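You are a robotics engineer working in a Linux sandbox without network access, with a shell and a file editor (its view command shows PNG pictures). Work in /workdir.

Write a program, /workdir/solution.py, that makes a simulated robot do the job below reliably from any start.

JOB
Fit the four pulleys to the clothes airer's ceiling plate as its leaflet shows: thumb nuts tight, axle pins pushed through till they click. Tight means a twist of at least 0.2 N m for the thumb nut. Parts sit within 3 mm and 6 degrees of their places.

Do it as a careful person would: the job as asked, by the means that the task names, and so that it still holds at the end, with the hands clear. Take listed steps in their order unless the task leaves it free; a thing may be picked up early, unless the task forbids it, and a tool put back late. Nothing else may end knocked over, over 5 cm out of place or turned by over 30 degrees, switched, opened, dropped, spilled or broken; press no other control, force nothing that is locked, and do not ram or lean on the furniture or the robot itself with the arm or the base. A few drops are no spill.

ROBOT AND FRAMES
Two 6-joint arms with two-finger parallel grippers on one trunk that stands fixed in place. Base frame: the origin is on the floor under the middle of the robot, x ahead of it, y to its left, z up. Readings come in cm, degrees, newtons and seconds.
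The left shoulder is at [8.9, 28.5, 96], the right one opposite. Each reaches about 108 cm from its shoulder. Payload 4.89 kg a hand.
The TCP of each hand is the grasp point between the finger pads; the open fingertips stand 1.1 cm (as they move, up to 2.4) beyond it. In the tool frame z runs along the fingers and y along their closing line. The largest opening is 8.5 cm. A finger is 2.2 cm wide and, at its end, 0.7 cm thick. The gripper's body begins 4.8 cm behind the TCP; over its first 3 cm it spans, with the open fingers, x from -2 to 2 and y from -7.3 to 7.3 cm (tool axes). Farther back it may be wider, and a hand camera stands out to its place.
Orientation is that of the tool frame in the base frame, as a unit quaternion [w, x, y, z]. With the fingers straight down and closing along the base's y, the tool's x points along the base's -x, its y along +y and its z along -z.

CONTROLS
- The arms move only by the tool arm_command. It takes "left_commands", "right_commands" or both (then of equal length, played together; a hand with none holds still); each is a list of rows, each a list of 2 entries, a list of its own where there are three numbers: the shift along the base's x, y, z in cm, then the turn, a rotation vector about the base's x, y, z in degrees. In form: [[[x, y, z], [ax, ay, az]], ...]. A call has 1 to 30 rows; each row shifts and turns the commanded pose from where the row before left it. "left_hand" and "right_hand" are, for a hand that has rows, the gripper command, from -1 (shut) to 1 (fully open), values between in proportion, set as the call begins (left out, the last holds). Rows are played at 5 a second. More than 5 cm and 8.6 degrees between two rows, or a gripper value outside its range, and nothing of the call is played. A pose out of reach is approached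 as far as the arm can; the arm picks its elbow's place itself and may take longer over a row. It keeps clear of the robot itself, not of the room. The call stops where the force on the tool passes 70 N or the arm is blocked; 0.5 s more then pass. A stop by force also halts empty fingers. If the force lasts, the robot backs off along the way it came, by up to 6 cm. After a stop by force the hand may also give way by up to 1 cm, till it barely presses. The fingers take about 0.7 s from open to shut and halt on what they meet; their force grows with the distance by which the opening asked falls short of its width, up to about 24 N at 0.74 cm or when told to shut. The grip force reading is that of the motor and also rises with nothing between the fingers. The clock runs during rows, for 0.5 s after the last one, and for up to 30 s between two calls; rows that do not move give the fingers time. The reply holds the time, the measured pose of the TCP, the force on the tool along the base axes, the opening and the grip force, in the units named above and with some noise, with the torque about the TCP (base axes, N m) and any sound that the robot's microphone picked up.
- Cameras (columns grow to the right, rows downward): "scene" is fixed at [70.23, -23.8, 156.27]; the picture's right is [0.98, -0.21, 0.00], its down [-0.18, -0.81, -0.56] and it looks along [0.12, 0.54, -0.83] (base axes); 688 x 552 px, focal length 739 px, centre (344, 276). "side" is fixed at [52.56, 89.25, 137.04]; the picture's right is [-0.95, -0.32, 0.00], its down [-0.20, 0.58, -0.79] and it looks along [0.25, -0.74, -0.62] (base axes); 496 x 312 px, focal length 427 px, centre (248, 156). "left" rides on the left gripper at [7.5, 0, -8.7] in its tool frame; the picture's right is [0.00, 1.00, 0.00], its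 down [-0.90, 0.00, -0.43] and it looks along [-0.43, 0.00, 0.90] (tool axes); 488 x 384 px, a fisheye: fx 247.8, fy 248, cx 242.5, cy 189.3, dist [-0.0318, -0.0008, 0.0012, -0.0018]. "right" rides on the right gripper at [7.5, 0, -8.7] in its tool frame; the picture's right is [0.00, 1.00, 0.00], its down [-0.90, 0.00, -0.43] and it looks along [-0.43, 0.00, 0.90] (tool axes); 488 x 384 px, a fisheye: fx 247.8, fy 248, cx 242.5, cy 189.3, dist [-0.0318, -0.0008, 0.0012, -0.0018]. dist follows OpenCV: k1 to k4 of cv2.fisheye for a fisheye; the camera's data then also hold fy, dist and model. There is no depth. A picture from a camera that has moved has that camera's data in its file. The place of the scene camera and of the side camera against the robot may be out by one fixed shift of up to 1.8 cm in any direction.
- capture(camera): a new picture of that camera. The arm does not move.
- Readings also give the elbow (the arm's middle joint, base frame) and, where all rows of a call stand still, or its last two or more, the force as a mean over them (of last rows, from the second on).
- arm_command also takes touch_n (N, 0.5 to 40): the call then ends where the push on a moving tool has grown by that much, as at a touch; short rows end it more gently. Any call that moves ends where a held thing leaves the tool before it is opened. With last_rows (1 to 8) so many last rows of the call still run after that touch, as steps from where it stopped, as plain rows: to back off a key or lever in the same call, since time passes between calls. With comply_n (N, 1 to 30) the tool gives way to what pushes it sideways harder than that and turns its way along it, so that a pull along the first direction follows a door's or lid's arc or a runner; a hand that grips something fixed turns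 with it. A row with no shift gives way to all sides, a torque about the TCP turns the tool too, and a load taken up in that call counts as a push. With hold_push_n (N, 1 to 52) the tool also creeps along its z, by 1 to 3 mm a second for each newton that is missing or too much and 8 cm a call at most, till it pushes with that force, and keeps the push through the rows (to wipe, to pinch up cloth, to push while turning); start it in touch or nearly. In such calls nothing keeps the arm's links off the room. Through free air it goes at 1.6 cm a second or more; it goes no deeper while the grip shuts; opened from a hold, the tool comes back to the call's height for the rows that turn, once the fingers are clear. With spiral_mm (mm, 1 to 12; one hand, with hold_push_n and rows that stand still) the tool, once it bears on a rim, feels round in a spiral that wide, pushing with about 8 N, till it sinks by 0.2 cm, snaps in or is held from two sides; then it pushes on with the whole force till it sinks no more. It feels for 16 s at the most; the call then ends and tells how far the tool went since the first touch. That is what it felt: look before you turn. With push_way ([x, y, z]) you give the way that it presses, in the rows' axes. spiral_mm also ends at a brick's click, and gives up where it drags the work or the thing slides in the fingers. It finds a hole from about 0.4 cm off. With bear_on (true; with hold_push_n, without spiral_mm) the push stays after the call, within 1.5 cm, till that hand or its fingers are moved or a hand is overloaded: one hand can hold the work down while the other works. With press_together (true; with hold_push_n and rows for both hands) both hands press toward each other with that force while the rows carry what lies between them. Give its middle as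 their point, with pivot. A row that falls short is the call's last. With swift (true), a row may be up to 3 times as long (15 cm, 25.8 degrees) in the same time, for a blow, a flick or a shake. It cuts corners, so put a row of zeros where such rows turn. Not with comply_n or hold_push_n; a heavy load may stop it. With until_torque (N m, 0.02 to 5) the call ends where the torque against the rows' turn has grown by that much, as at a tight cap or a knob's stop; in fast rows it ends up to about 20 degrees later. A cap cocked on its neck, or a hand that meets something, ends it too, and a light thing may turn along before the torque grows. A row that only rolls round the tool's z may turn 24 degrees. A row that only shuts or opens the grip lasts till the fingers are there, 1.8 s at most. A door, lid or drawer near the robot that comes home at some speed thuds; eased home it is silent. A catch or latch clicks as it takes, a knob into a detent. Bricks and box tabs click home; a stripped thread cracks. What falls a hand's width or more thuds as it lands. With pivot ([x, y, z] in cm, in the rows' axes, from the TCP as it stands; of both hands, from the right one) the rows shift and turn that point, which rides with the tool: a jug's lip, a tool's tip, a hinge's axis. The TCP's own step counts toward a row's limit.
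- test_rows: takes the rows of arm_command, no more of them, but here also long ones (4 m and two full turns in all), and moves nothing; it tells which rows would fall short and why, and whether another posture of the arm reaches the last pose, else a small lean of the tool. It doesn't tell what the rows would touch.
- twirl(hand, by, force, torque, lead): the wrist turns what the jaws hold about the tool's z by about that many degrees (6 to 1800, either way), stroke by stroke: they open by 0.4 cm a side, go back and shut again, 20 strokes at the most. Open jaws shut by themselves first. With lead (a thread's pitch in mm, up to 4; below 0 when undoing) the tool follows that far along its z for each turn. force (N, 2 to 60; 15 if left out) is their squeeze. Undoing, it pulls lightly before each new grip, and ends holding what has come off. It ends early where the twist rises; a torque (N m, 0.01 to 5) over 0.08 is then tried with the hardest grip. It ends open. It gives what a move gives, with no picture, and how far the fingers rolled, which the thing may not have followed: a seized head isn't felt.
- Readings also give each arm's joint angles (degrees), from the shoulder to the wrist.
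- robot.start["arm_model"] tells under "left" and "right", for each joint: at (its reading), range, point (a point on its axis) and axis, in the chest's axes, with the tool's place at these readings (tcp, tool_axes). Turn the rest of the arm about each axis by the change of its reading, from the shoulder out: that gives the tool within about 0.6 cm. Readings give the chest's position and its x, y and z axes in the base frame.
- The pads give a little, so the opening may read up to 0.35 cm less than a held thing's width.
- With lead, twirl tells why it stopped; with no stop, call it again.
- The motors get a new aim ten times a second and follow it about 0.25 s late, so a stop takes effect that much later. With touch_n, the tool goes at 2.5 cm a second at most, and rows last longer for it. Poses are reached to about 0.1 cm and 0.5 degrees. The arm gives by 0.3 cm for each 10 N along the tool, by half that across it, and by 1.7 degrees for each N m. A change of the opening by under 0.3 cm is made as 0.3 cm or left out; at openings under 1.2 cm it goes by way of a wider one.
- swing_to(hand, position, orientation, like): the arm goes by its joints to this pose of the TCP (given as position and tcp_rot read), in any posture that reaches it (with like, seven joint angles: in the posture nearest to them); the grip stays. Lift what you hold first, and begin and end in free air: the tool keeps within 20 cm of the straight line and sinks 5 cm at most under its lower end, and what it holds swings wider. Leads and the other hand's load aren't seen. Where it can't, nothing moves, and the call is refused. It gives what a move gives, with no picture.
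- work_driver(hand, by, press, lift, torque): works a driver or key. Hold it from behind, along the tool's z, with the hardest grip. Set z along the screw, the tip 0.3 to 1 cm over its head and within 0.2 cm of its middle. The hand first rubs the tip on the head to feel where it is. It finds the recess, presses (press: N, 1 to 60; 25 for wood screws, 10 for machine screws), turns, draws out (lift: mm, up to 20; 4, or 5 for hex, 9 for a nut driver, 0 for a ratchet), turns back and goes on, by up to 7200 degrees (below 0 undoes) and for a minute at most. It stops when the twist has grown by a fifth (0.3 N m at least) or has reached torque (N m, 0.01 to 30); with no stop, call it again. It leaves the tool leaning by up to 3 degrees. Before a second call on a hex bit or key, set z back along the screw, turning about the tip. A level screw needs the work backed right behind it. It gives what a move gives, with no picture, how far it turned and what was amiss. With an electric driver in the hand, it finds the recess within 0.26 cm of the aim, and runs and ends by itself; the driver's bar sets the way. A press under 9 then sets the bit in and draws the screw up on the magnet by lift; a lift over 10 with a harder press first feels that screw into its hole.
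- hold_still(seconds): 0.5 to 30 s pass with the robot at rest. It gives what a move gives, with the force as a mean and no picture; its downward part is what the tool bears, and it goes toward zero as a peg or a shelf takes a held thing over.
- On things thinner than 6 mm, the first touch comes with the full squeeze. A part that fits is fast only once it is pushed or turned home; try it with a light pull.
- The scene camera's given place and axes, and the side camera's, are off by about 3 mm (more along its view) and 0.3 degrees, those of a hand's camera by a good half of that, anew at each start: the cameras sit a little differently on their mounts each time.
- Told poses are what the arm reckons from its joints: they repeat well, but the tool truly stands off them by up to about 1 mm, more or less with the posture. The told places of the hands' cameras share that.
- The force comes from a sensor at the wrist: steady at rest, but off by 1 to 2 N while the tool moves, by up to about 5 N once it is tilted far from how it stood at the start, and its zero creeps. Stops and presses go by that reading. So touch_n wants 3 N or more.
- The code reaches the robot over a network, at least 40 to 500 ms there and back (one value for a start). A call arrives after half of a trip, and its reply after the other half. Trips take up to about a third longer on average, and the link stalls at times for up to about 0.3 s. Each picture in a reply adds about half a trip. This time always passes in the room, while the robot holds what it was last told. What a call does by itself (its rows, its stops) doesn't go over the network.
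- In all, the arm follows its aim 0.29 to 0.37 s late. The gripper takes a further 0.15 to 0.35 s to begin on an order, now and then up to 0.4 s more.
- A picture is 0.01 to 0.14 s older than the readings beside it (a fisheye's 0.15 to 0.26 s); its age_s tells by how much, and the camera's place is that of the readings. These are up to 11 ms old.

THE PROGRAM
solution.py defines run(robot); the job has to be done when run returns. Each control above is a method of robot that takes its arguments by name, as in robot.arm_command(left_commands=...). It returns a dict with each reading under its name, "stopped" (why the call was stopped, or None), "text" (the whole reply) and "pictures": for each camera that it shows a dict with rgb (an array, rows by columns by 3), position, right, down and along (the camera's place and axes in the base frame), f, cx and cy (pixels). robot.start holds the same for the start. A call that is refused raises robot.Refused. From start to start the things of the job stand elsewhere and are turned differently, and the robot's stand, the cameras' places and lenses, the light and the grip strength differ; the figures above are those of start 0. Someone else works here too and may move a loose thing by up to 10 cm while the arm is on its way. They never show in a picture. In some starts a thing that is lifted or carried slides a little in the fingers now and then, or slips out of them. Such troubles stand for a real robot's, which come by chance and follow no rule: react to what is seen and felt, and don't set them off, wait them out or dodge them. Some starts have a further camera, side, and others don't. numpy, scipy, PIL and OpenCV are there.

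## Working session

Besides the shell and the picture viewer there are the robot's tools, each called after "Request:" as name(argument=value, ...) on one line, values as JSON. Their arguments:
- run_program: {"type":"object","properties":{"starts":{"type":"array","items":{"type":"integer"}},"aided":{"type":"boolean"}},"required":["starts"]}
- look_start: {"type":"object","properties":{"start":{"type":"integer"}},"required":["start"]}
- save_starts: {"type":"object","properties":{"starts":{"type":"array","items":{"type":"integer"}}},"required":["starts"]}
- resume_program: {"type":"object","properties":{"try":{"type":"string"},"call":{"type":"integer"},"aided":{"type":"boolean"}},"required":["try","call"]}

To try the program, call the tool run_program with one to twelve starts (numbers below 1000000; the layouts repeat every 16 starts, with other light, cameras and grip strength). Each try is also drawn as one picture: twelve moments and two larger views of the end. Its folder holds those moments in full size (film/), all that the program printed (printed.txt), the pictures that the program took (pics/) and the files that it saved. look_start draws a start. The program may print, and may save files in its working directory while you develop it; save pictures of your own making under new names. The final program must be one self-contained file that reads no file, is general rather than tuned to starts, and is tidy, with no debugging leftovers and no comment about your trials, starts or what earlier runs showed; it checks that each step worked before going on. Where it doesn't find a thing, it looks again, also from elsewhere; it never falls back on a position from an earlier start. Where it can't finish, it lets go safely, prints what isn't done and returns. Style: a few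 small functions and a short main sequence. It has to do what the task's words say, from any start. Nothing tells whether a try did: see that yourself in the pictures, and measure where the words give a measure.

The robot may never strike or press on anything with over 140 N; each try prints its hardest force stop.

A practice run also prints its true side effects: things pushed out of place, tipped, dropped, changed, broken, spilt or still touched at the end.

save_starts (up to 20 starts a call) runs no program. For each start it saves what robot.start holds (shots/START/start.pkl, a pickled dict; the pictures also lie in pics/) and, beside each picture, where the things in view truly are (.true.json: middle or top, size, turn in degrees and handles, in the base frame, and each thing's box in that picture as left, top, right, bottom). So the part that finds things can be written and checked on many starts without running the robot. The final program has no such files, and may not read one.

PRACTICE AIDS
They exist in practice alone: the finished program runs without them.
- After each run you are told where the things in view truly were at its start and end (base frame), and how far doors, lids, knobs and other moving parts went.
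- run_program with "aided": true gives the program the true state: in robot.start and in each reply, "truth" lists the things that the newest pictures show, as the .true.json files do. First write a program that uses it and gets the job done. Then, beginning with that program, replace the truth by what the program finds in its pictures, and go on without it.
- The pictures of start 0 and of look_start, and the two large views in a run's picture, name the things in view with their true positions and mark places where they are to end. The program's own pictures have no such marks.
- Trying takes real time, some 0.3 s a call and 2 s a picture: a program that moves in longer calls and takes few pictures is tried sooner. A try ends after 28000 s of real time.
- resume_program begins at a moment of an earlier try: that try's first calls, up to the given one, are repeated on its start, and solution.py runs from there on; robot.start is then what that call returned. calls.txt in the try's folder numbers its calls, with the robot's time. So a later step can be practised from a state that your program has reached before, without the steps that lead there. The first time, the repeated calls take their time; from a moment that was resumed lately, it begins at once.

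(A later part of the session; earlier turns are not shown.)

Request:
run_program(starts=[97,98,99,100,101,102,103,104], aided=true)

```text
start 97: the program ran to its end; ended at 138 s after 84 calls; force stops 0; side effects: none; picture: runs/016_start97/film.png
truly, at the start (base frame, cm): ceiling plate middle [81.7, 18.0, 72.9], turned -95.0 degrees; pulley yoke middle [90.7, 39.2, 73.7], turned -125.0 degrees; pulley wheel middle [67.2, 46.5, 74.4], turned -89.0 degrees; pulley yoke middle [93.0, 26.1, 73.7], turned -90.0 degrees; pulley wheel middle [72.2, 46.6, 74.4], turned -89.0 degrees; pulley yoke middle [92.8, 18.5, 73.7], turned -102.0 degrees; pulley wheel middle [77.2, 46.7, 74.4], turned -89.0 degrees; pulley yoke middle [92.6, 10.5, 73.7], turned -92.0 degrees; pulley wheel middle [82.2, 46.8, 74.4], turned -89.0 degrees; thumb nut middle [93.2, 4.1, 72.7], turned 123.0 degrees; axle pin middle [71.2, 36.1, 73.5], turned -87.0 degrees; thumb nut middle [70.8, 0.4, 72.7], turned -91.0 degrees; axle pin middle [71.5, 31.1, 73.5], turned -87.0 degrees; thumb nut middle [62.8, 19.3, 72.7], turned -38.0 degrees; axle pin middle [71.7, 26.1, 73.5], turned -87.0 degrees; thumb nut middle [64.5, 7.8, 72.7], turned 122.0 degrees
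truly, at the end (base frame, cm): ceiling plate middle [81.7, 18.0, 72.9], turned -95.0 degrees; pulley yoke middle [90.7, 39.2, 73.7], turned -125.0 degrees; pulley wheel middle [67.2, 46.5, 74.4], turned -89.0 degrees; pulley yoke middle [93.0, 26.1, 73.7], turned -90.0 degrees; pulley wheel middle [72.2, 46.6, 74.4], turned -89.0 degrees; pulley yoke middle [92.8, 18.5, 73.7], turned -102.0 degrees; pulley wheel middle [77.3, 46.7, 74.4], turned -89.0 degrees; pulley yoke middle [92.6, 10.5, 73.7], turned -92.0 degrees; pulley wheel middle [82.2, 46.8, 74.4], turned -89.0 degrees; thumb nut middle [98.6, 4.6, 72.7], turned 115.0 degrees; axle pin middle [71.2, 36.1, 73.5], turned -87.0 degrees; thumb nut middle [70.8, 0.3, 72.7], turned -89.0 degrees; axle pin middle [71.5, 31.1, 73.5], turned -87.0 degrees; thumb nut middle [62.8, 19.3, 72.7], turned -38.0 degrees; axle pin middle [71.7, 26.1, 73.5], turned -87.0 degrees; thumb nut middle [64.5, 7.8, 72.7], turned 122.0 degrees
] w 1.99 0.0 [ -2.1  37.8   0.   98.  135.5  90.    1.1]
look 23 pin low
go 106.7 l [69.9  31.02 75.4 ] 3 [0. 0. 0.] err [-0.14 -0.05 -0.15] [-0.   0.2  0.2] F [-0.9 -0.2  0.6] w 1.99 0.1 [ -2.1  39.8   0.   98.3 137.9  90.    1.1]
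go 109.0 l [69.9  31.02 75.4 ] 3 [0. 0. 0.] err [-0.09 -0.03  0.06] [-0.   0.1  0.2] F [-0.9  0.1  3.3] w 1.36 43.4 [ -2.1  39.6   0.   98.3 137.8  90.    1.1]
go 110.4 l [69.9  31.02 79.4 ] 3 [0. 0. 0.] err [-0.08  0.   -0.06] [-0.   0.2  0.2] F [-0.6 -0.2 -0.4] w 1.36 44.2 [ -2.1  35.9   0.   97.4 133.1  90.    1.1]
look 24 pin held
go 113.7 l [69.9  31.02 75.45] 3 [0. 0. 0.] err [-0.11 -0.05  0.  ] [-0.   0.1  0.2] F [-1.  -0.4  2.9] w 1.36 43.8 [ -2.1  39.6   0.   98.3 137.8  90.    1.1]
go 116.0 l [69.9  31.02 75.45] 3 [0. 0. 0.] err [-0.1  -0.05 -0.1 ] [-0.   0.1  0.2] F [-0.4 -0.5  0.6] w 2.03 0.1 [ -2.1  39.7   0.   98.3 137.8  90.    1.1]
go 117.5 l [69.9  31.02 84.4 ] 3 [0. 0. 0.] err [-0.08 -0.04 -0.12] [0.  0.  0.2] F [-0.5 -0.1 -0.5] w 2.03 0.0 [ -2.1  31.5   0.   95.8 127.3  90.    1.1]
go 119.6 l [72.2 46.6 84. ] 1 [0. 0. 0.] err [-0.12 -0.04 -0.06] [-0.2  0.2  0.3] F [-0.3 -0.6  0. ] w 7.1 0.1 [-15.7  33.4   0.   93.  126.2  89.9 -14.4]
look 25 wheel
go 121.9 l [77.2 46.7 84. ] 1 [0. 0. 0.] err [-0.13  0.01 -0.12] [-0.1  0.2  0.3] F [-0.9 -0.7  0.1] w 7.1 0.0 [-14.6  39.2   0.   82.9 121.9  90.  -13.4]
look 26 wheel
go 124.0 l [77.2 46.7 79. ] 1 [0. 0. 0.] err [-0.11  0.   -0.1 ] [-0.1  0.2  0.3] F [-0.6 -0.1  0.4] w 4.88 0.1 [-14.6  43.    0.   84.6 127.4  89.9 -13.4]
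go 126.3 l [77.2 46.7 76. ] 1 [0. 0. 0.] err [-0.15  0.   -0.06] [-0.1  0.2  0.3] F [-0.4  0.1  0.9] w 4.88 0.0 [-14.6  45.5   0.   85.3 130.6  89.9 -13.4]
go 128.7 l [77.2 46.7 76. ] 1 [0. 0. 0.] err [-0.15  0.   -0.04] [-0.1  0.2  0.3] F [-0.6  0.4  1. ] w 3.71 43.8 [-14.6  45.5   0.   85.3 130.6  89.9 -13.4]
go 130.4 l [77.2 46.7 81. ] 1 [0. 0. 0.] err [-0.12  0.   -0.12] [-0.1  0.2  0.3] F [-0.5 -0.4 -0.4] w 3.71 43.7 [-14.6  41.4   0.   84.1 125.3  89.9 -13.4]
look 27 wheel held
go 134.1 l [77.2  46.7  76.05] 1 [0. 0. 0.] err [-0.1  -0.01 -0.07] [-0.1  0.1  0.3] F [-1.1  0.   0.4] w 3.71 43.6 [-14.6  45.5   0.   85.2 130.5  89.9 -13.4]
go 136.2 l [77.2  46.7  76.05] 1 [0. 0. 0.] err [-0.11 -0.01 -0.07] [-0.1  0.2  0.3] F [-0.9 -0.1  0.4] w 4.8 0.0 [-14.6  45.5   0.   85.2 130.5  89.9 -13.4]
go 137.7 l [77.2 46.7 85. ] 1 [0. 0. 0.] err [-0.15 -0.03 -0.12] [-0.1  0.1  0.3] F [-0.8  0.  -0.3] w 4.8 0.0 [-14.6  38.4   0.   82.6 120.9  89.9 -13.4]

start 98: the program ran to its end; ended at 120 s after 84 calls; force stops 0; side effects: none; picture: runs/016_start98/film.png
truly, at the start (base frame, cm): ceiling plate middle [82.5, 18.5, 72.9], turned -89.0 degrees; pulley yoke middle [95.8, 26.5, 73.7], turned -99.0 degrees; pulley wheel middle [70.7, 38.9, 74.4], turned -83.0 degrees; pulley yoke middle [93.9, 19.7, 73.7], turned -77.0 degrees; pulley wheel middle [75.7, 39.6, 74.4], turned -83.0 degrees; pulley yoke middle [94.9, 12.6, 73.7], turned -86.0 degrees; pulley wheel middle [80.7, 40.2, 74.4], turned -83.0 degrees; pulley yoke middle [97.4, 4.6, 73.7], turned -81.0 degrees; pulley wheel middle [85.6, 40.9, 74.4], turned -83.0 degrees; thumb nut middle [72.3, -0.2, 72.7], turned 32.0 degrees; axle pin middle [68.1, 25.0, 73.5], turned -90.0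 degrees; thumb nut middle [62.0, 13.3, 72.7], turned -133.0 degrees; axle pin middle [68.1, 20.0, 73.5], turned -90.0 degrees; thumb nut middle [96.4, -2.3, 72.7], turned 19.0 degrees; axle pin middle [68.1, 15.0, 73.5], turned -90.0 degrees; thumb nut middle [74.4, 16.8, 72.7], turned -71.0 degrees
truly, at the end (base frame, cm): ceiling plate middle [82.5, 18.5, 72.9], turned -89.0 degrees; pulley yoke middle [95.8, 26.5, 73.7], turned -99.0 degrees; pulley wheel middle [70.7, 39.0, 74.4], turned -82.0 degrees; pulley yoke middle [93.9, 19.7, 73.7], turned -77.0 degrees; pulley wheel middle [75.7, 39.6, 74.4], turned -82.0 degrees; pulley yoke middle [94.9, 12.6, 73.7], turned -86.0 degrees; pulley wheel middle [80.7, 40.4, 74.4], turned -82.0 degrees; pulley yoke middle [97.4, 4.7, 73.7], turned -81.0 degrees; pulley wheel middle [85.6, 40.9, 74.4], turned -82.0 degrees; thumb nut middle [72.4, -0.1, 72.7], turned 34.0 degrees; axle pin middle [68.1, 25.0, 73.5], turned -90.0 degrees; thumb nut middle [62.0, 13.3, 72.7], turned -133.0 degrees; axle pin middle [68.1, 20.1, 73.5], turned -90.0 degrees; thumb nut middle [96.4, -2.3, 72.7], turned 19.0 degrees; axle pin middle [68.1, 15.0, 73.5], turned -90.0 degrees; thumb nut middle [74.4, 16.8, 72.7], turned -71.0 degrees
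 F [-0.4  0.1  0.6] w 2.03 0.1 [  7.8  37.2   0.   99.1 136.4  89.9   8. ]
look 23 pin low
go 92.7 l [66.5 20.  75.4] 0 [0. 0. 0.] err [-0.05  0.12 -0.03] [-0.1 -0.1  0.2] F [-0.2  0.5  0.4] w 2.03 0.0 [  7.8  39.2   0.   99.4 138.7  89.9   8. ]
go 94.9 l [66.5 20.  75.4] 0 [0. 0. 0.] err [-0.06  0.08  0.04] [-0.1 -0.2  0.1] F [ 0.1 -0.6  1.8] w 1.36 28.7 [  7.8  39.1   0.   99.4 138.7  89.9   8. ]
go 96.3 l [66.5 20.  79.4] 0 [0. 0. 0.] err [-0.09  0.13 -0.04] [-0.1 -0.1  0.2] F [ 0.3  0.4 -1.2] w 1.36 28.8 [  7.8  35.2   0.   98.6 134.   89.9   8. ]
look 24 pin held
go 99.1 l [66.5  20.   75.45] 0 [0. 0. 0.] err [-0.02  0.1   0.  ] [-0.1 -0.2  0.2] F [0.1 0.2 1. ] w 1.36 28.5 [  7.8  39.1   0.   99.3 138.7  89.9   8. ]
go 100.7 l [66.5  20.   75.45] 0 [0. 0. 0.] err [-0.03  0.1   0.  ] [-0.1 -0.2  0.2] F [0.1 0.5 0.4] w 1.97 0.1 [  7.8  39.1   0.   99.3 138.7  89.9   8. ]
go 102.0 l [66.5 20.  84.4] 0 [0. 0. 0.] err [-0.07  0.12 -0.09] [-0.1 -0.2  0.2] F [-0.3  0.1 -0.4] w 1.97 0.1 [  7.8  30.8   0.   97.  128.   89.9   8. ]
go 104.0 l [75.7 39.6 84. ] 7 [0. 0. 0.] err [-0.03  0.17 -0.07] [-0.2  0.2  0.1] F [-0.2  0.1  0. ] w 7.05 0.0 [ -9.3  37.4   0.   86.1 123.2  89.8  -2.3]
look 25 wheel
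go 105.8 l [80.7 40.2 84. ] 7 [0. 0. 0.] err [-0.01  0.14 -0.03] [-0.1 -0.   0.1] F [-0.3  0.1 -0.2] w 7.05 0.1 [ -9.1  43.2   0.   75.5 118.7  89.9  -2.1]
look 26 wheel
go 107.5 l [80.7 40.2 79. ] 7 [0. 0. 0.] err [-0.07  0.14  0.  ] [-0.2 -0.1  0.1] F [-0.1  0.9  0.6] w 4.84 0.0 [ -9.1  46.7   0.   77.4 124.1  89.8  -2.1]
go 109.5 l [80.7 40.2 76. ] 7 [0. 0. 0.] err [-0.05  0.14  0.01] [-0.2 -0.1  0.1] F [-0.2  0.4  0.2] w 4.84 0.1 [ -9.1  49.1   0.   78.  127.2  89.8  -2.1]
go 111.8 l [80.7 40.2 76. ] 7 [0. 0. 0.] err [-0.05  0.14  0.02] [-0.2 -0.1  0.1] F [-0.2  0.3  0.4] w 3.71 28.1 [ -9.1  49.1   0.   78.  127.2  89.8  -2.1]
go 113.3 l [80.7 40.2 81. ] 7 [0. 0. 0.] err [-0.05  0.16 -0.04] [-0.2 -0.1  0.1] F [ 0.   0.5 -0.9] w 3.71 28.3 [ -9.1  45.2   0.   76.8 122.1  89.8  -2.1]
look 27 wheel held
go 116.5 l [80.7  40.2  76.05] 7 [0. 0. 0.] err [ 0.02  0.14 -0.02] [-0.2 -0.1  0.1] F [0.  0.8 0.2] w 3.71 28.4 [ -9.1  49.1   0.   77.9 127.1  89.8  -2.1]
go 118.3 l [80.7  40.2  76.05] 7 [0. 0. 0.] err [ 0.01  0.14 -0.01] [-0.2 -0.1  0.1] F [-0.1  0.6  0.5] w 4.84 0.2 [ -9.1  49.1   0.   77.9 127.1  89.8  -2.1]
go 119.6 l [80.7 40.2 85. ] 7 [0. 0. 0.] err [-0.06  0.15  0.  ] [-0.2 -0.2  0.1] F [-0.1  0.5 -0.9] w 4.84 0.0 [ -9.1  42.4   0.   75.4 117.9  89.8  -2.1]

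start 99: the program ran to its end; ended at 115 s after 84 calls; force stops 0; side effects: none; picture: runs/016_start99/film.png
truly, at the start (base frame, cm): ceiling plate middle [86.3, 17.5, 72.9], turned -90.0 degrees; pulley yoke middle [98.2, 30.1, 73.7], turned -98.0 degrees; pulley wheel middle [83.4, 38.2, 74.4], turned -89.0 degrees; pulley yoke middle [96.1, 21.2, 73.7], turned -77.0 degrees; pulley wheel middle [88.4, 38.3, 74.4], turned -89.0 degrees; pulley yoke middle [98.8, 15.6, 73.7], turned -89.0 degrees; pulley wheel middle [93.4, 38.3, 74.4], turned -89.0 degrees; pulley yoke middle [97.0, 2.0, 73.7], turned -101.0 degrees; pulley wheel middle [98.4, 38.4, 74.4], turned -89.0 degrees; thumb nut middle [79.4, -2.6, 72.7], turned -119.0 degrees; axle pin middle [74.8, 27.6, 73.5], turned -82.0 degrees; thumb nut middle [77.6, 5.2, 72.7], turned -53.0 degrees; axle pin middle [75.5, 22.6, 73.5], turned -82.0 degrees; thumb nut middle [70.6, -1.3, 72.7], turned -2.0 degrees; axle pin middle [76.2, 17.6, 73.5], turned -82.0 degrees; thumb nut middle [68.6, 7.0, 72.7], turned 124.0 degrees
truly, at the end (base frame, cm): ceiling plate middle [86.3, 17.5, 72.9], turned -90.0 degrees; pulley yoke middle [98.2, 30.1, 73.7], turned -98.0 degrees; pulley wheel middle [83.4, 38.2, 74.4], turned -89.0 degrees; pulley yoke middle [96.1, 21.2, 73.7], turned -77.0 degrees; pulley wheel middle [88.4, 38.3, 74.4], turned -89.0 degrees; pulley yoke middle [98.8, 15.6, 73.7], turned -89.0 degrees; pulley wheel middle [93.4, 38.4, 74.4], turned -89.0 degrees; pulley yoke middle [97.1, 2.1, 73.7], turned -101.0 degrees; pulley wheel middle [98.4, 38.4, 74.4], turned -89.0 degrees; thumb nut middle [79.4, -2.6, 72.7], turned -117.0 degrees; axle pin middle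 [74.8, 27.6, 73.5], turned -82.0 degrees; thumb nut middle [77.6, 5.2, 72.7], turned -53.0 degrees; axle pin middle [75.5, 22.7, 73.5], turned -82.0 degrees; thumb nut middle [70.6, -1.3, 72.7], turned -2.0 degrees; axle pin middle [76.2, 17.7, 73.5], turned -82.0 degrees; thumb nut middle [68.6, 7.0, 72.7], turned 124.0 degrees
.   0.1 -0.1] F [0.4 0.1 0.1] w 2.05 0.0 [  5.1  43.7   0.   86.3 129.8  90.   13. ]
look 23 pin low
go 88.0 l [73.92 22.38 75.4 ] 8 [0. 0. 0.] err [0.01 0.06 0.  ] [-0.   0.1 -0.1] F [0.5 0.8 1.3] w 2.05 0.0 [  5.1  45.4   0.   86.5 131.8  90.   13. ]
go 90.3 l [73.92 22.38 75.4 ] 8 [0. 0. 0.] err [0.   0.06 0.02] [-0.   0.1 -0.1] F [0.3 0.5 1.4] w 1.35 29.8 [  5.1  45.4   0.   86.5 131.8  90.   13. ]
go 91.5 l [73.92 22.38 79.4 ] 8 [0. 0. 0.] err [-0.06  0.07 -0.04] [-0.   0.1 -0.1] F [ 0.4 -0.2 -0.4] w 1.35 30.0 [  5.1  41.9   0.   85.8 127.6  90.   13. ]
look 24 pin held
go 94.2 l [73.92 22.38 75.45] 8 [0. 0. 0.] err [-0.01  0.06 -0.01] [-0.   0.1 -0.1] F [ 0.2 -0.1 -0.1] w 1.35 29.7 [  5.1  45.4   0.   86.5 131.8  90.   13. ]
go 96.0 l [73.92 22.38 75.45] 8 [0. 0. 0.] err [-0.01  0.06 -0.01] [-0.   0.1 -0.1] F [0.3 0.  0.3] w 1.95 0.1 [  5.1  45.4   0.   86.5 131.8  90.   13. ]
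go 97.2 l [73.92 22.38 84.4 ] 8 [0. 0. 0.] err [-0.07  0.05 -0.09] [-0.   0.1 -0.1] F [ 0.2  0.4 -0.7] w 1.95 0.1 [  5.1  38.1   0.   84.2 122.2  90.   13. ]
go 99.2 l [88.4 38.3 84. ] 1 [0. 0. 0.] err [-0.04  0.04 -0.01] [ 0.1  0.  -0.1] F [-0.2  0.7  0. ] w 7.03 0.0 [ -6.8  53.9   0.   55.2 109.1  90.1  -5.9]
look 25 wheel
go 100.9 l [93.4 38.3 84. ] 1 [0. 0. 0.] err [-0.08  0.07  0.  ] [ 0.1  0.  -0.1] F [-0.7  0.7  0. ] w 7.03 0.1 [ -6.4  62.9   0.   37.6 100.5  90.1  -5.5]
look 26 wheel
go 103.1 l [93.4 38.3 79. ] 1 [0. 0. 0.] err [-0.03  0.04  0.  ] [ 0.1  0.  -0.1] F [-0.1 -0.1 -0.1] w 4.85 0.0 [ -6.4  65.4   0.   40.2 105.6  90.1  -5.5]
go 105.1 l [93.4 38.3 76. ] 1 [0. 0. 0.] err [-0.07  0.04 -0.02] [ 0.1  0.  -0.1] F [-0.3  0.   0.5] w 4.85 0.0 [ -6.4  67.2   0.   41.2 108.3  90.1  -5.5]
go 107.1 l [93.4 38.3 76. ] 1 [0. 0. 0.] err [-0.07  0.04 -0.02] [ 0.1  0.  -0.1] F [-0.2  0.3  0.5] w 3.73 30.2 [ -6.4  67.1   0.   41.2 108.3  90.1  -5.5]
go 108.5 l [93.4 38.3 81. ] 1 [0. 0. 0.] err [-0.03  0.05 -0.02] [ 0.1  0.  -0.1] F [ 0.6  0.2 -0.4] w 3.73 29.6 [ -6.4  64.4   0.   39.2 103.6  90.1  -5.5]
look 27 wheel held
go 111.6 l [93.4  38.3  76.05] 1 [0. 0. 0.] err [-0.02  0.05 -0.03] [ 0.1  0.  -0.1] F [0.2 0.6 0.5] w 3.73 29.9 [ -6.4  67.2   0.   41.  108.2  90.1  -5.5]
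go 113.5 l [93.4  38.3  76.05] 1 [0. 0. 0.] err [-0.02  0.05 -0.02] [ 0.1  0.  -0.1] F [0.3 0.4 0.5] w 4.85 0.1 [ -6.4  67.2   0.   41.  108.2  90.1  -5.5]
go 114.7 l [93.4 38.3 85. ] 1 [0. 0. 0.] err [-0.03  0.05 -0.05] [ 0.1  0.  -0.1] F [ 0.2  0.2 -0.3] w 4.85 0.2 [-6.4 62.6  0.  36.8 99.4 90.1 -5.5]

start 100: the program ran to its end; ended at 112 s after 84 calls; force stops 0; side effects: none; picture: runs/016_start100/film.png
truly, at the start (base frame, cm): ceiling plate middle [80.0, 17.7, 72.9], turned -86.0 degrees; pulley yoke middle [92.1, 35.0, 73.7], turned -81.0 degrees; pulley wheel middle [68.7, 41.0, 74.4], turned -96.0 degrees; pulley yoke middle [90.8, 20.7, 73.7], turned -85.0 degrees; pulley wheel middle [73.6, 40.4, 74.4], turned -96.0 degrees; pulley yoke middle [93.6, 14.6, 73.7], turned -89.0 degrees; pulley wheel middle [78.6, 39.9, 74.4], turned -96.0 degrees; pulley yoke middle [91.6, 3.4, 73.7], turned -70.0 degrees; pulley wheel middle [83.6, 39.3, 74.4], turned -96.0 degrees; thumb nut middle [70.4, -3.7, 72.7], turned -116.0 degrees; axle pin middle [69.5, 32.2, 73.5], turned -104.0 degrees; thumb nut middle [62.4, 4.4, 72.7], turned 4.0 degrees; axle pin middle [68.3, 27.4, 73.5], turned -104.0 degrees; thumb nut middle [68.5, 3.5, 72.7], turned -130.0 degrees; axle pin middle [67.1, 22.5, 73.5], turned -104.0 degrees; thumb nut middle [81.1, -1.9, 72.7], turned -104.0 degrees
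truly, at the end (base frame, cm): ceiling plate middle [80.0, 17.7, 72.9], turned -86.0 degrees; pulley yoke middle [92.1, 35.0, 73.7], turned -81.0 degrees; pulley wheel middle [68.7, 41.0, 74.4], turned -96.0 degrees; pulley yoke middle [90.8, 20.7, 73.7], turned -85.0 degrees; pulley wheel middle [73.7, 40.5, 74.4], turned -96.0 degrees; pulley yoke middle [93.6, 14.6, 73.7], turned -89.0 degrees; pulley wheel middle [78.6, 40.0, 74.4], turned -96.0 degrees; pulley yoke middle [91.6, 3.6, 73.7], turned -70.0 degrees; pulley wheel middle [83.6, 39.4, 74.4], turned -96.0 degrees; thumb nut middle [70.4, -3.5, 72.7], turned -115.0 degrees; axle pin middle [69.5, 32.3, 73.5], turned -104.0 degrees; thumb nut middle [62.4, 4.4, 72.7], turned 4.0 degrees; axle pin middle [68.3, 27.5, 73.5], turned -104.0 degrees; thumb nut middle [68.5, 3.5, 72.7], turned -130.0 degrees; axle pin middle [67.1, 22.5, 73.5], turned -104.0 degrees; thumb nut middle [81.1, -1.9, 72.7], turned -104.0 degrees
.1 [  0.5  35.5   0.  102.3 137.7  89.7 -13.5]
look 23 pin low
go 86.9 l [66.75 27.79 75.4 ] -14 [0. 0. 0.] err [ 0.09  0.14 -0.03] [-0.3  0.  -0. ] F [-0.1 -0.3  1.3] w 2.0 0.2 [  0.5  37.5   0.  102.6 140.1  89.7 -13.5]
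go 89.0 l [66.75 27.79 75.4 ] -14 [0. 0. 0.] err [0.09 0.12 0.05] [-0.3  0.  -0. ] F [ 0.5 -1.5  2.9] w 1.35 43.7 [  0.5  37.5   0.  102.7 140.1  89.7 -13.5]
go 90.2 l [66.75 27.79 79.4 ] -14 [0. 0. 0.] err [ 0.06  0.16 -0.01] [-0.3  0.  -0. ] F [ 0.1 -0.3 -0.1] w 1.35 43.7 [  0.5  33.4   0.  101.9 135.2  89.7 -13.5]
look 24 pin held
go 92.8 l [66.75 27.79 75.45] -14 [0. 0. 0.] err [0.08 0.15 0.02] [-0.3  0.  -0. ] F [-0.4 -0.4  0.7] w 1.35 43.9 [  0.5  37.4   0.  102.7 140.   89.7 -13.5]
go 94.4 l [66.75 27.79 75.45] -14 [0. 0. 0.] err [ 0.08  0.15 -0.1 ] [-0.3  0.  -0. ] F [-0.1 -0.4  0.7] w 2.03 0.0 [  0.5  37.5   0.  102.7 140.1  89.7 -13.5]
go 95.5 l [66.75 27.79 84.4 ] -14 [0. 0. 0.] err [-0.02  0.14 -0.03] [-0.4 -0.1 -0. ] F [ 0.   0.  -0.2] w 2.03 0.0 [  0.5  28.7   0.  100.3 129.1  89.7 -13.5]
go 97.3 l [73.6 40.4 84. ] -6 [0. 0. 0.] err [ 0.04  0.16 -0.06] [-0.1 -0.1  0.3] F [ 0.2 -0.6  0.6] w 7.07 0.1 [-10.3  34.9   0.   90.5 125.5  89.9 -16. ]
look 25 wheel
go 98.9 l [78.6 39.9 84. ] -6 [0. 0. 0.] err [-0.03  0.12 -0.04] [-0.  -0.1  0.2] F [-0.2 -0.1  0.3] w 7.07 0.1 [ -9.1  40.6   0.   80.3 121.   89.9 -14.9]
look 26 wheel
go 100.9 l [78.6 39.9 79. ] -6 [0. 0. 0.] err [ 0.02  0.17 -0.06] [-0.  -0.2  0.2] F [0.3 0.2 0.3] w 4.76 0.0 [ -9.1  44.4   0.   81.9 126.5  89.9 -14.9]
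go 102.9 l [78.6 39.9 76. ] -6 [0. 0. 0.] err [ 0.04  0.15 -0.06] [-0.1 -0.1  0.3] F [ 0.4 -0.4  0.6] w 4.76 0.1 [ -9.1  47.    0.   82.4 129.5  89.9 -14.9]
go 104.9 l [78.6 39.9 76. ] -6 [0. 0. 0.] err [ 0.04  0.15 -0.05] [-0.1 -0.2  0.3] F [ 0.4 -0.3  0.3] w 3.72 43.5 [ -9.1  46.9   0.   82.5 129.5  89.9 -14.9]
go 106.2 l [78.6 39.9 81. ] -6 [0. 0. 0.] err [ 0.04  0.15 -0.03] [-0.1 -0.1  0.3] F [ 0.2 -0.5 -0.1] w 3.72 43.7 [ -9.1  42.9   0.   81.3 124.3  89.9 -14.9]
look 27 wheel held
go 109.2 l [78.6  39.9  76.05] -6 [0. 0. 0.] err [ 0.04  0.14 -0.05] [-0.1 -0.1  0.3] F [ 0.2 -0.1  0.5] w 3.72 43.5 [ -9.1  46.9   0.   82.4 129.4  89.9 -14.9]
go 110.8 l [78.6  39.9  76.05] -6 [0. 0. 0.] err [ 0.04  0.14 -0.05] [-0.1 -0.1  0.2] F [ 0.3 -0.3  0.7] w 4.81 0.0 [ -9.1  46.9   0.   82.4 129.4  89.9 -14.9]
go 112.0 l [78.6 39.9 85. ] -6 [0. 0. 0.] err [ 0.03  0.14 -0.05] [-0.1 -0.2  0.3] F [ 0.4 -0.1 -0.2] w 4.81 0.1 [ -9.1  39.9   0.   79.8 119.9  89.9 -14.9]

start 101: the program ran to its end; ended at 136 s after 82 calls; force stops 0; side effects: none; picture: runs/016_start101/film.png
truly, at the start (base frame, cm): ceiling plate middle [81.1, 11.6, 72.9], turned 92.0 degrees; pulley yoke middle [96.4, 28.0, 73.7], turned -108.0 degrees; pulley wheel middle [72.7, 40.9, 74.4], turned -95.0 degrees; pulley yoke middle [82.1, 32.5, 73.7], turned -100.0 degrees; pulley wheel middle [77.6, 40.4, 74.4], turned -95.0 degrees; pulley yoke middle [93.5, 12.8, 73.7], turned -104.0 degrees; pulley wheel middle [82.6, 40.0, 74.4], turned -95.0 degrees; pulley yoke middle [92.7, 7.2, 73.7], turned -87.0 degrees; pulley wheel middle [87.6, 39.5, 74.4], turned -95.0 degrees; thumb nut middle [67.7, -2.0, 72.7], turned -20.0 degrees; axle pin middle [69.5, 31.9, 73.5],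 turned -93.0 degrees; thumb nut middle [68.4, 8.8, 72.7], turned -176.0 degrees; axle pin middle [69.2, 26.9, 73.5], turned -93.0 degrees; thumb nut middle [104.6, -3.9, 72.7], turned -136.0 degrees; axle pin middle [68.9, 21.9, 73.5], turned -93.0 degrees; thumb nut middle [98.5, -2.6, 72.7], turned 134.0 degrees
truly, at the end (base frame, cm): ceiling plate middle [81.1, 11.6, 72.9], turned 92.0 degrees; pulley yoke middle [96.4, 28.0, 73.7], turned -108.0 degrees; pulley wheel middle [72.7, 40.9, 74.4], turned -95.0 degrees; pulley yoke middle [82.1, 32.5, 73.7], turned -100.0 degrees; pulley wheel middle [77.6, 40.4, 74.4], turned -95.0 degrees; pulley yoke middle [93.5, 12.8, 73.7], turned -104.0 degrees; pulley wheel middle [82.7, 39.8, 74.4], turned -95.0 degrees; pulley yoke middle [92.8, 7.2, 73.7], turned -87.0 degrees; pulley wheel middle [87.6, 39.5, 74.4], turned -95.0 degrees; thumb nut middle [67.7, -2.0, 72.7], turned -21.0 degrees; axle pin middle [69.5, 31.8, 73.5], turned -93.0 degrees; thumb nut middle [68.4, 8.8, 72.7], turned -176.0 degrees; axle pin middle [69.2, 26.9, 73.5], turned -93.0 degrees; thumb nut middle [104.6, -3.9, 72.7], turned -136.0 degrees; axle pin middle [68.9, 21.9, 73.5], turned -93.0 degrees; thumb nut middle [98.5, -2.6, 72.7], turned 134.0 degrees
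 0.0 [  1.6  36.4   0.  100.8 137.2  90.   -1.7]
look 22 pin low
go 105.0 l [67.6  26.98 75.4 ] -3 [0. 0. 0.] err [-0.07 -0.03 -0.07] [-0.  -0.1 -0.2] F [0.  0.  0.1] w 2.04 0.2 [  1.5  38.4   0.  101.1 139.5  90.   -1.7]
go 107.3 l [67.6  26.98 75.4 ] -3 [0. 0. 0.] err [-0.08 -0.02  0.03] [-0.  -0.1 -0.2] F [-0.3 -0.1  3.4] w 1.36 28.7 [  1.6  38.3   0.  101.1 139.5  90.   -1.6]
go 108.9 l [67.6  26.98 79.4 ] -3 [0. 0. 0.] err [-0.1  -0.03 -0.13] [-0.  -0.1 -0.2] F [ 0.   0.1 -1.6] w 1.36 28.8 [  1.5  34.4   0.  100.4 134.8  90.   -1.7]
look 23 pin held
STOP stopped in row 4 (left hand): the force on the tool changed by as much as was asked; the commanded pose now lies on the row's line, as far along as the tool got
go 114.5 l [67.52 26.93 75.41] -3 [-0. -0.  0.] err [0. 0. 0.] [-0.  0.  0.] F [-0.2  0.5  0.3] w 1.96 0.0 [  1.5  38.3   0.  101.1 139.4  90.   -1.7]
go 115.9 l [67.6  26.98 84.4 ] -3 [-0. -0.  0.] err [-0.09 -0.    0.01] [-0.  0.  0.] F [ 0.4  0.3 -1.1] w 1.96 0.0 [  1.5  29.7   0.   98.6 128.5  90.   -1.7]
go 118.0 l [77.6 40.4 84. ] -5 [0. 0. 0.] err [0.02 0.04 0.05] [-0.1  0.3  0.1] F [ 0.1 -0.2  0.2] w 7.0 0.1 [ -9.6  39.6   0.   81.9 121.1  89.9 -14.5]
look 24 wheel
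go 120.4 l [82.6 40.  84. ] -5 [0. 0. 0.] err [-0.04 -0.06  0.01] [-0.1  0.3 -0. ] F [-0.3  0.5 -0.2] w 7.0 0.1 [ -8.5  45.7   0.   70.7 116.1  90.  -13.5]
look 25 wheel
go 122.6 l [82.6 40.  79. ] -5 [0. 0. 0.] err [-0.05 -0.06  0.06] [-0.1  0.3 -0. ] F [ 0.1 -0.7  0.1] w 4.8 0.1 [ -8.6  49.1   0.   72.5 121.3  89.9 -13.5]
go 124.9 l [82.6 40.  76. ] -5 [0. 0. 0.] err [-0.05 -0.06 -0.01] [-0.1  0.3 -0. ] F [-0.3  0.3  0.4] w 4.8 0.1 [ -8.6  51.5   0.   73.1 124.3  89.9 -13.5]
go 127.1 l [82.6 40.  76. ] -5 [0. 0. 0.] err [-0.05 -0.06  0.  ] [-0.1  0.3 -0. ] F [-0.2  0.1  0.3] w 3.72 28.6 [ -8.6  51.4   0.   73.1 124.3  89.9 -13.5]
go 128.7 l [82.6 40.  81. ] -5 [0. 0. 0.] err [-0.04 -0.03  0.01] [-0.1  0.3 -0. ] F [ 0.1  0.2 -0.6] w 3.72 28.8 [ -8.6  47.7   0.   71.8 119.2  89.9 -13.5]
look 26 wheel held
go 132.4 l [82.6  40.   76.05] -5 [0. 0. 0.] err [ 0.   -0.04 -0.02] [-0.1  0.3 -0. ] F [ 0.6 -0.3 -0.1] w 3.72 28.7 [ -8.6  51.4   0.   73.  124.2  89.9 -13.5]
go 134.6 l [82.6  40.   76.05] -5 [0. 0. 0.] err [ 0.   -0.04 -0.01] [-0.1  0.3 -0. ] F [ 0.3 -0.1  0.3] w 4.84 0.1 [ -8.6  51.4   0.   73.  124.2  89.9 -13.5]
go 136.1 l [82.6 40.  85. ] -5 [0. 0. 0.] err [-0.02 -0.05 -0.03] [-0.1  0.2 -0. ] F [ 0.   0.3 -0.1] w 4.84 0.0 [ -8.6  45.1   0.   70.3 115.1  89.9 -13.5]

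start 102: the program ran to its end; ended at 108 s after 84 calls; force stops 0; side effects: none; picture: runs/016_start102/film.png
truly, at the start (base frame, cm): ceiling plate middle [81.4, 28.4, 72.9], turned -94.0 degrees; pulley yoke middle [93.4, 43.3, 73.7], turned -77.0 degrees; pulley wheel middle [70.1, 52.1, 74.4], turned -92.0 degrees; pulley yoke middle [92.1, 31.1, 73.7], turned -94.0 degrees; pulley wheel middle [75.1, 51.9, 74.4], turned -92.0 degrees; pulley yoke middle [93.0, 23.9, 73.7], turned -90.0 degrees; pulley wheel middle [80.1, 51.7, 74.4], turned -92.0 degrees; pulley yoke middle [92.1, 14.8, 73.7], turned -96.0 degrees; pulley wheel middle [85.1, 51.5, 74.4], turned -92.0 degrees; thumb nut middle [85.0, 6.6, 72.7], turned 27.0 degrees; axle pin middle [68.0, 24.1, 73.5], turned -97.0 degrees; thumb nut middle [66.8, 38.5, 72.7], turned 84.0 degrees; axle pin middle [67.3, 19.2, 73.5], turned -97.0 degrees; thumb nut middle [77.9, 8.4, 72.7], turned 28.0 degrees; axle pin middle [66.7, 14.2, 73.5], turned -97.0 degrees; thumb nut middle [64.0, 2.5, 72.7], turned -80.0 degrees
truly, at the end (base frame, cm): ceiling plate middle [81.4, 28.4, 72.9], turned -94.0 degrees; pulley yoke middle [93.4, 43.3, 73.7], turned -77.0 degrees; pulley wheel middle [70.1, 52.1, 74.4], turned -92.0 degrees; pulley yoke middle [92.1, 31.1, 73.7], turned -94.0 degrees; pulley wheel middle [75.1, 51.9, 74.4], turned -92.0 degrees; pulley yoke middle [93.0, 23.9, 73.7], turned -90.0 degrees; pulley wheel middle [80.2, 51.6, 74.4], turned -92.0 degrees; pulley yoke middle [92.2, 14.9, 73.7], turned -96.0 degrees; pulley wheel middle [85.1, 51.5, 74.4], turned -92.0 degrees; thumb nut middle [85.0, 6.7, 72.7], turned 28.0 degrees; axle pin middle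 [68.0, 24.2, 73.5], turned -97.0 degrees; thumb nut middle [66.8, 38.5, 72.7], turned 84.0 degrees; axle pin middle [67.3, 19.3, 73.5], turned -97.0 degrees; thumb nut middle [77.9, 8.4, 72.7], turned 28.0 degrees; axle pin middle [66.7, 14.3, 73.5], turned -97.0 degrees; thumb nut middle [64.0, 2.5, 72.7], turned -80.0 degrees
4 -0.1] w 2.04 0.1 [  8.5  36.9   0.   99.6 136.3  90.    1.4]
look 23 pin low
go 82.3 l [65.71 19.39 75.4 ] -7 [0. 0. 0.] err [ 0.05  0.14 -0.15] [ 0.   0.2 -0.1] F [0.  0.1 0.7] w 2.04 0.0 [  8.5  39.    0.   99.9 138.7  90.    1.4]
go 84.3 l [65.71 19.39 75.4 ] -7 [0. 0. 0.] err [0.07 0.13 0.02] [ 0.   0.1 -0.1] F [0.2 0.5 3.2] w 1.36 38.0 [  8.5  38.8   0.   99.9 138.6  90.    1.4]
go 85.4 l [65.71 19.39 79.4 ] -7 [0. 0. 0.] err [ 0.05  0.15 -0.11] [ 0.   0.2 -0.1] F [-0.1  0.1 -0.6] w 1.36 38.0 [  8.5  35.    0.   99.1 133.9  90.    1.4]
look 24 pin held
STOP stopped in row 4 (left hand): the force on the tool changed by as much as was asked; the commanded pose now lies on the row's line, as far along as the tool got
go 89.9 l [65.78 19.54 75.42] -7 [ 0.  0. -0.] err [0. 0. 0.] [-0.  0. -0.] F [0.1 0.7 0.1] w 2.04 0.2 [  8.5  38.8   0.   99.9 138.5  90.    1.4]
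go 91.0 l [65.71 19.39 84.4 ] -7 [ 0.  0. -0.] err [-0.07 -0.02 -0.04] [-0.  -0.3 -0. ] F [ 0.4  0.1 -0.2] w 2.04 0.1 [  8.6  30.3   0.   97.7 128.1  90.    1.6]
go 93.6 l [75.1 51.9 84. ] -2 [0. 0. 0.] err [-0.05  0.01  0.  ] [-0.2 -0.3  0.1] F [ 0.3 -0.1 -0.1] w 7.08 0.1 [-19.4  37.1   0.   86.5 124.   89.7 -21.3]
look 25 wheel
go 95.0 l [80.1 51.7 84. ] -2 [0. 0. 0.] err [-0.05 -0.05  0.02] [-0.1 -0.2  0.2] F [-0.2  0.4  0.1] w 7.08 0.1 [-17.8  43.    0.   75.8 119.   89.8 -19.7]
look 26 wheel
go 97.0 l [80.1 51.7 79. ] -2 [0. 0. 0.] err [-0.07 -0.03  0.01] [-0.1 -0.3  0.2] F [0.  0.1 0.1] w 4.76 0.0 [-17.8  46.6   0.   77.5 124.4  89.8 -19.7]
go 98.9 l [80.1 51.7 76. ] -2 [0. 0. 0.] err [-0.05 -0.03  0.02] [-0.1 -0.3  0.2] F [-0.1  0.5  0.3] w 4.76 0.0 [-17.8  49.    0.   78.1 127.3  89.8 -19.7]
go 100.9 l [80.1 51.7 76. ] -2 [0. 0. 0.] err [-0.05 -0.03  0.03] [-0.1 -0.3  0.2] F [0.3 0.4 0.4] w 3.72 37.6 [-17.8  49.    0.   78.1 127.3  89.8 -19.7]
go 102.2 l [80.1 51.7 81. ] -2 [0. 0. 0.] err [-0.03 -0.05 -0.02] [-0.1 -0.3  0.2] F [ 0.1  0.3 -0.4] w 3.72 37.4 [-17.8  45.2   0.   76.9 122.3  89.8 -19.7]
look 27 wheel held
go 105.0 l [80.1  51.7  76.05] -2 [0. 0. 0.] err [ 0.   -0.03 -0.02] [-0.1 -0.3  0.2] F [-0.1  0.2 -0.5] w 3.72 37.1 [-17.8  49.1   0.   78.  127.3  89.8 -19.7]
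go 107.0 l [80.1  51.7  76.05] -2 [0. 0. 0.] err [ 0.   -0.04 -0.02] [-0.1 -0.3  0.2] F [-0.2  0.2 -0.6] w 4.84 0.0 [-17.8  49.1   0.   78.  127.3  89.8 -19.7]
go 108.1 l [80.1 51.7 85. ] -2 [0. 0. 0.] err [-0.03 -0.05 -0.02] [-0.1 -0.5  0.2] F [-0.1  0.2 -0.8] w 4.84 0.0 [-17.8  42.4   0.   75.4 118.1  89.8 -19.7]

start 103: the program ran to its end; ended at 147 s after 84 calls; force stops 0; side effects: none; picture: runs/016_start103/film.png
truly, at the start (base frame, cm): ceiling plate middle [79.5, 29.3, 72.9], turned -84.0 degrees; pulley yoke middle [88.0, 49.7, 73.7], turned -63.0 degrees; pulley wheel middle [65.1, 49.8, 74.4], turned -91.0 degrees; pulley yoke middle [92.2, 41.5, 73.7], turned -101.0 degrees; pulley wheel middle [70.1, 49.8, 74.4], turned -91.0 degrees; pulley yoke middle [92.7, 34.1, 73.7], turned -113.0 degrees; pulley wheel middle [75.1, 49.7, 74.4], turned -91.0 degrees; pulley yoke middle [91.6, 24.2, 73.7], turned -76.0 degrees; pulley wheel middle [80.1, 49.6, 74.4], turned -91.0 degrees; thumb nut middle [69.6, 17.1, 72.7], turned 144.0 degrees; axle pin middle [68.1, 42.6, 73.5], turned -89.0 degrees; thumb nut middle [78.6, 10.4, 72.7], turned -97.0 degrees; axle pin middle [68.2, 37.6, 73.5], turned -89.0 degrees; thumb nut middle [91.2, 12.5, 72.7], turned -157.0 degrees; axle pin middle [68.3, 32.6, 73.5], turned -89.0 degrees; thumb nut middle [89.8, 18.4, 72.7], turned -12.0 degrees
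truly, at the end (base frame, cm): ceiling plate middle [79.5, 29.3, 72.9], turned -84.0 degrees; pulley yoke middle [88.0, 49.7, 73.7], turned -63.0 degrees; pulley wheel middle [65.1, 49.8, 74.4], turned -91.0 degrees; pulley yoke middle [92.2, 41.5, 73.7], turned -101.0 degrees; pulley wheel middle [70.1, 49.8, 74.4], turned -91.0 degrees; pulley yoke middle [92.7, 34.1, 73.7], turned -113.0 degrees; pulley wheel middle [75.1, 49.8, 74.4], turned -91.0 degrees; pulley yoke middle [91.6, 24.2, 73.7], turned -76.0 degrees; pulley wheel middle [80.1, 49.6, 74.4], turned -91.0 degrees; thumb nut middle [69.5, 17.1, 72.7], turned 145.0 degrees; axle pin middle [68.1, 42.6, 73.5], turned -89.0 degrees; thumb nut middle [78.6, 10.4, 72.7], turned -97.0 degrees; axle pin middle [68.2, 37.5, 73.5], turned -89.0 degrees; thumb nut middle [91.2, 12.5, 72.7], turned -157.0 degrees; axle pin middle [68.4, 32.6, 73.5], turned -89.0 degrees; thumb nut middle [89.8, 18.4, 72.7], turned -12.0 degrees
  0.2  0.3] w 2.03 0.0 [ -8.6  33.9   0.  105.5 139.4  89.8  -7.8]
look 23 pin low
go 113.9 l [66.6  37.57 75.4 ] 1 [0. 0. 0.] err [-0.   -0.01 -0.1 ] [-0.2 -0.  -0.2] F [-0.9  0.2 -0.3] w 2.03 0.0 [ -8.6  36.1   0.  105.8 141.9  89.8  -7.8]
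go 116.2 l [66.6  37.57 75.4 ] 1 [0. 0. 0.] err [-0.01 -0.03  0.02] [-0.2 -0.  -0.2] F [-1.6  0.2  2.9] w 1.36 36.7 [ -8.6  36.    0.  105.7 141.7  89.8  -7.8]
go 117.9 l [66.6  37.57 79.4 ] 1 [0. 0. 0.] err [ 0.01 -0.   -0.11] [-0.2 -0.  -0.2] F [-0.7 -0.4 -0.9] w 1.36 37.3 [ -8.6  31.9   0.  105.  136.8  89.8  -7.9]
look 24 pin held
STOP stopped in row 4 (left hand): the force on the tool changed by as much as was asked; the commanded pose now lies on the row's line, as far along as the tool got
go 123.8 l [66.58 37.54 75.41] 1 [-0. -0.  0.] err [0.   0.   0.01] [-0. -0.  0.] F [-0.4  0.1 -0.3] w 2.03 0.2 [ -8.6  36.    0.  105.8 141.7  89.8  -7.8]
go 125.4 l [66.6  37.57 84.4 ] 1 [-0. -0.  0.] err [0.01 0.03 0.04] [ 0.  -0.1  0. ] F [ 0.1  0.1 -0.2] w 2.03 0.0 [ -8.7  26.9   0.  103.2 130.2  89.8  -7.9]
go 127.3 l [70.1 49.8 84. ] -1 [0. 0. 0.] err [0.02 0.04 0.02] [0.1 0.3 0.4] F [-1.1 -0.2  0.2] w 6.98 0.0 [-18.8  31.6   0.   96.  127.5  90.2 -19.4]
look 25 wheel
go 129.8 l [75.1 49.7 84. ] -1 [0. 0. 0.] err [ 0.    0.   -0.01] [0.2 0.3 0.4] F [-1.3  0.  -0.4] w 6.98 0.0 [-17.4  37.1   0.   86.4 123.3  90.3 -18. ]
look 26 wheel
go 132.9 l [75.1 49.7 79. ] -1 [0. 0. 0.] err [0.03 0.04 0.05] [ 0.2  0.2 -0.1] F [-1.2  0.4  0.3] w 4.8 0.1 [-17.4  41.1   0.   88.  129.   90.3 -18.5]
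go 135.2 l [75.1 49.7 76. ] -1 [0. 0. 0.] err [0.03 0.06 0.05] [ 0.2  0.2 -0.1] F [-0.9  0.   0.6] w 4.8 0.0 [-17.4  43.8   0.   88.6 132.2  90.3 -18.5]
go 137.5 l [75.1 49.7 76. ] -1 [0. 0. 0.] err [0.02 0.05 0.04] [ 0.2  0.2 -0.1] F [-0.9  0.1  0.4] w 3.71 37.0 [-17.4  43.8   0.   88.6 132.2  90.3 -18.5]
go 139.2 l [75.1 49.7 81. ] -1 [0. 0. 0.] err [0.04 0.03 0.04] [ 0.2  0.2 -0.1] F [-0.2  0.  -0.3] w 3.71 36.7 [-17.4  39.4   0.   87.5 126.7  90.3 -18.5]
look 27 wheel held
go 143.2 l [75.1  49.7  76.05] -1 [0. 0. 0.] err [0.07 0.03 0.04] [ 0.2  0.2 -0.1] F [-0.1  0.  -0.1] w 3.71 36.7 [-17.4  43.7   0.   88.6 132.2  90.3 -18.5]
go 145.3 l [75.1  49.7  76.05] -1 [0. 0. 0.] err [0.07 0.02 0.04] [ 0.2  0.2 -0.1] F [-0.3  0.1 -0.1] w 4.84 0.1 [-17.4  43.7   0.   88.6 132.1  90.3 -18.5]
go 147.0 l [75.1 49.7 85. ] -1 [0. 0. 0.] err [ 0.01  0.03 -0.01] [ 0.2  0.2 -0.1] F [-0.7 -0.3  0. ] w 4.84 0.0 [-17.4  36.4   0.   86.  122.3  90.3 -18.5]

start 104: the program ran to its end; ended at 131 s after 84 calls; force stops 0; side effects: none; picture: runs/016_start104/film.png
truly, at the start (base frame, cm): ceiling plate middle [76.5, 19.3, 72.9], turned -89.0 degrees; pulley yoke middle [87.2, 29.8, 73.7], turned -55.0 degrees; pulley wheel middle [68.8, 41.0, 74.4], turned -89.0 degrees; pulley yoke middle [87.0, 19.5, 73.7], turned -73.0 degrees; pulley wheel middle [73.8, 41.1, 74.4], turned -89.0 degrees; pulley yoke middle [89.2, 12.8, 73.7], turned -81.0 degrees; pulley wheel middle [78.8, 41.2, 74.4], turned -89.0 degrees; pulley yoke middle [86.3, 6.0, 73.7], turned -86.0 degrees; pulley wheel middle [83.8, 41.3, 74.4], turned -89.0 degrees; thumb nut middle [56.8, 23.9, 72.7], turned -86.0 degrees; axle pin middle [60.5, 18.1, 73.5], turned -89.0 degrees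; thumb nut middle [68.4, -0.3, 72.7], turned 168.0 degrees; axle pin middle [60.6, 13.1, 73.5], turned -89.0 degrees; thumb nut middle [63.9, 23.9, 72.7], turned 136.0 degrees; axle pin middle [60.6, 8.1, 73.5], turned -89.0 degrees; thumb nut middle [74.8, -2.0, 72.7], turned -152.0 degrees
truly, at the end (base frame, cm): ceiling plate middle [76.5, 19.3, 72.9], turned -89.0 degrees; pulley yoke middle [87.2, 29.8, 73.7], turned -55.0 degrees; pulley wheel middle [68.8, 41.0, 74.4], turned -89.0 degrees; pulley yoke middle [87.0, 19.5, 73.7], turned -73.0 degrees; pulley wheel middle [73.8, 41.1, 74.4], turned -89.0 degrees; pulley yoke middle [89.2, 12.8, 73.7], turned -81.0 degrees; pulley wheel middle [78.8, 41.2, 74.4], turned -89.0 degrees; pulley yoke middle [86.3, 6.1, 73.7], turned -86.0 degrees; pulley wheel middle [83.8, 41.3, 74.4], turned -89.0 degrees; thumb nut middle [56.8, 24.0, 72.7], turned -85.0 degrees; axle pin middle [60.5, 18.2, 73.5], turned -89.0 degrees; thumb nut middle [68.4, -0.3, 72.7], turned 168.0 degrees; axle pin middle [60.6, 13.2, 73.5], turned -89.0 degrees; thumb nut middle [63.9, 23.9, 72.7], turned 136.0 degrees; axle pin middle [60.6, 8.2, 73.5], turned -89.0 degrees; thumb nut middle [74.8, -2.0, 72.7], turned -152.0 degrees
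.  -0.1] F [-0.4  0.   0.8] w 1.99 0.0 [ 15.7  33.5   0.  106.  139.5  90.   16.6]
look 23 pin low
go 101.3 l [59.   13.07 75.4 ] 1 [0. 0. 0.] err [ 0.05  0.07 -0.04] [-0.   0.1 -0.1] F [-0.8  0.6  0.7] w 1.99 0.1 [ 15.7  35.7   0.  106.3 142.   90.   16.6]
go 103.4 l [59.   13.07 75.4 ] 1 [0. 0. 0.] err [0.06 0.07 0.05] [ 0.   0.  -0.1] F [-0.7  0.7  3.2] w 1.36 34.2 [ 15.7  35.6   0.  106.3 142.   90.   16.6]
go 104.8 l [59.   13.07 79.4 ] 1 [0. 0. 0.] err [0.05 0.09 0.01] [-0.   0.1 -0.1] F [-0.2  0.4 -0.3] w 1.36 34.0 [ 15.7  31.4   0.  105.5 136.9  90.   16.6]
look 24 pin held
STOP stopped in row 4 (left hand): the force on the tool changed by as much as was asked; the commanded pose now lies on the row's line, as far along as the tool got
go 110.0 l [59.08 13.15 75.44] 1 [ 0. -0.  0.] err [0. 0. 0.] [0. 0. 0.] F [-0.7  0.1  0.4] w 2.04 0.0 [ 15.7  35.7   0.  106.3 141.9  90.   16.6]
go 111.3 l [59.   13.07 84.4 ] 1 [ 0. -0.  0.] err [-0.03  0.04 -0.05] [0. 0. 0.] F [-0.1  0.2 -0.7] w 2.04 0.0 [ 15.8  26.6   0.  103.9 130.6  90.   16.7]
go 114.0 l [73.8 41.1 84. ] 1 [0. 0. 0.] err [-0.02  0.02 -0.02] [ 0.   0.  -0.1] F [-0.9  0.2  0.5] w 7.03 0.0 [-10.7  35.    0.   90.2 125.2  90.   -9.8]
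look 25 wheel
go 116.1 l [78.8 41.2 84. ] 1 [0. 0. 0.] err [ 0.   -0.06  0.  ] [ 0.   0.  -0.1] F [-0.5  0.1  0. ] w 7.03 0.1 [ -9.9  40.9   0.   79.7 120.5  90.1  -9. ]
look 26 wheel
go 118.1 l [78.8 41.2 79. ] 1 [0. 0. 0.] err [-0.04 -0.05  0.05] [0.  0.  0.4] F [-0.7  0.2  0.2] w 4.83 0.1 [ -9.9  44.5   0.   81.5 126.   90.   -8.6]
go 120.2 l [78.8 41.2 76. ] 1 [0. 0. 0.] err [-0.03 -0.04 -0.03] [0.  0.  0.4] F [-0.7  0.4  0.5] w 4.83 0.0 [ -9.9  47.1   0.   82.1 129.2  90.   -8.6]
go 122.6 l [78.8 41.2 76. ] 1 [0. 0. 0.] err [-0.03 -0.04 -0.01] [0.  0.  0.1] F [-1.1  0.4  0.4] w 3.72 33.1 [ -9.9  47.1   0.   82.1 129.2  90.   -8.7]
go 124.1 l [78.8 41.2 81. ] 1 [0. 0. 0.] err [-0.02 -0.06 -0.05] [0.  0.  0.1] F [-0.5  0.5  0.1] w 3.72 33.7 [ -9.9  43.    0.   80.9 124.   90.   -8.7]
look 27 wheel held
go 127.6 l [78.8  41.2  76.05] 1 [0. 0. 0.] err [ 0.01 -0.05 -0.06] [0.  0.  0.1] F [-0.6  0.3  0.3] w 3.72 33.6 [ -9.9  47.1   0.   82.  129.1  90.   -8.7]
go 129.6 l [78.8  41.2  76.05] 1 [0. 0. 0.] err [ 0.01 -0.05 -0.05] [0.  0.  0.1] F [-0.9  0.3  0.6] w 4.83 0.0 [ -9.9  47.1   0.   82.  129.1  90.   -8.7]
go 130.9 l [78.8 41.2 85. ] 1 [0. 0. 0.] err [-0.03 -0.02  0.  ] [ 0.  -0.1  0.1] F [-0.3  0.4 -0.2] w 4.83 0.0 [ -9.9  40.1   0.   79.4 119.6  90.   -8.7]
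```

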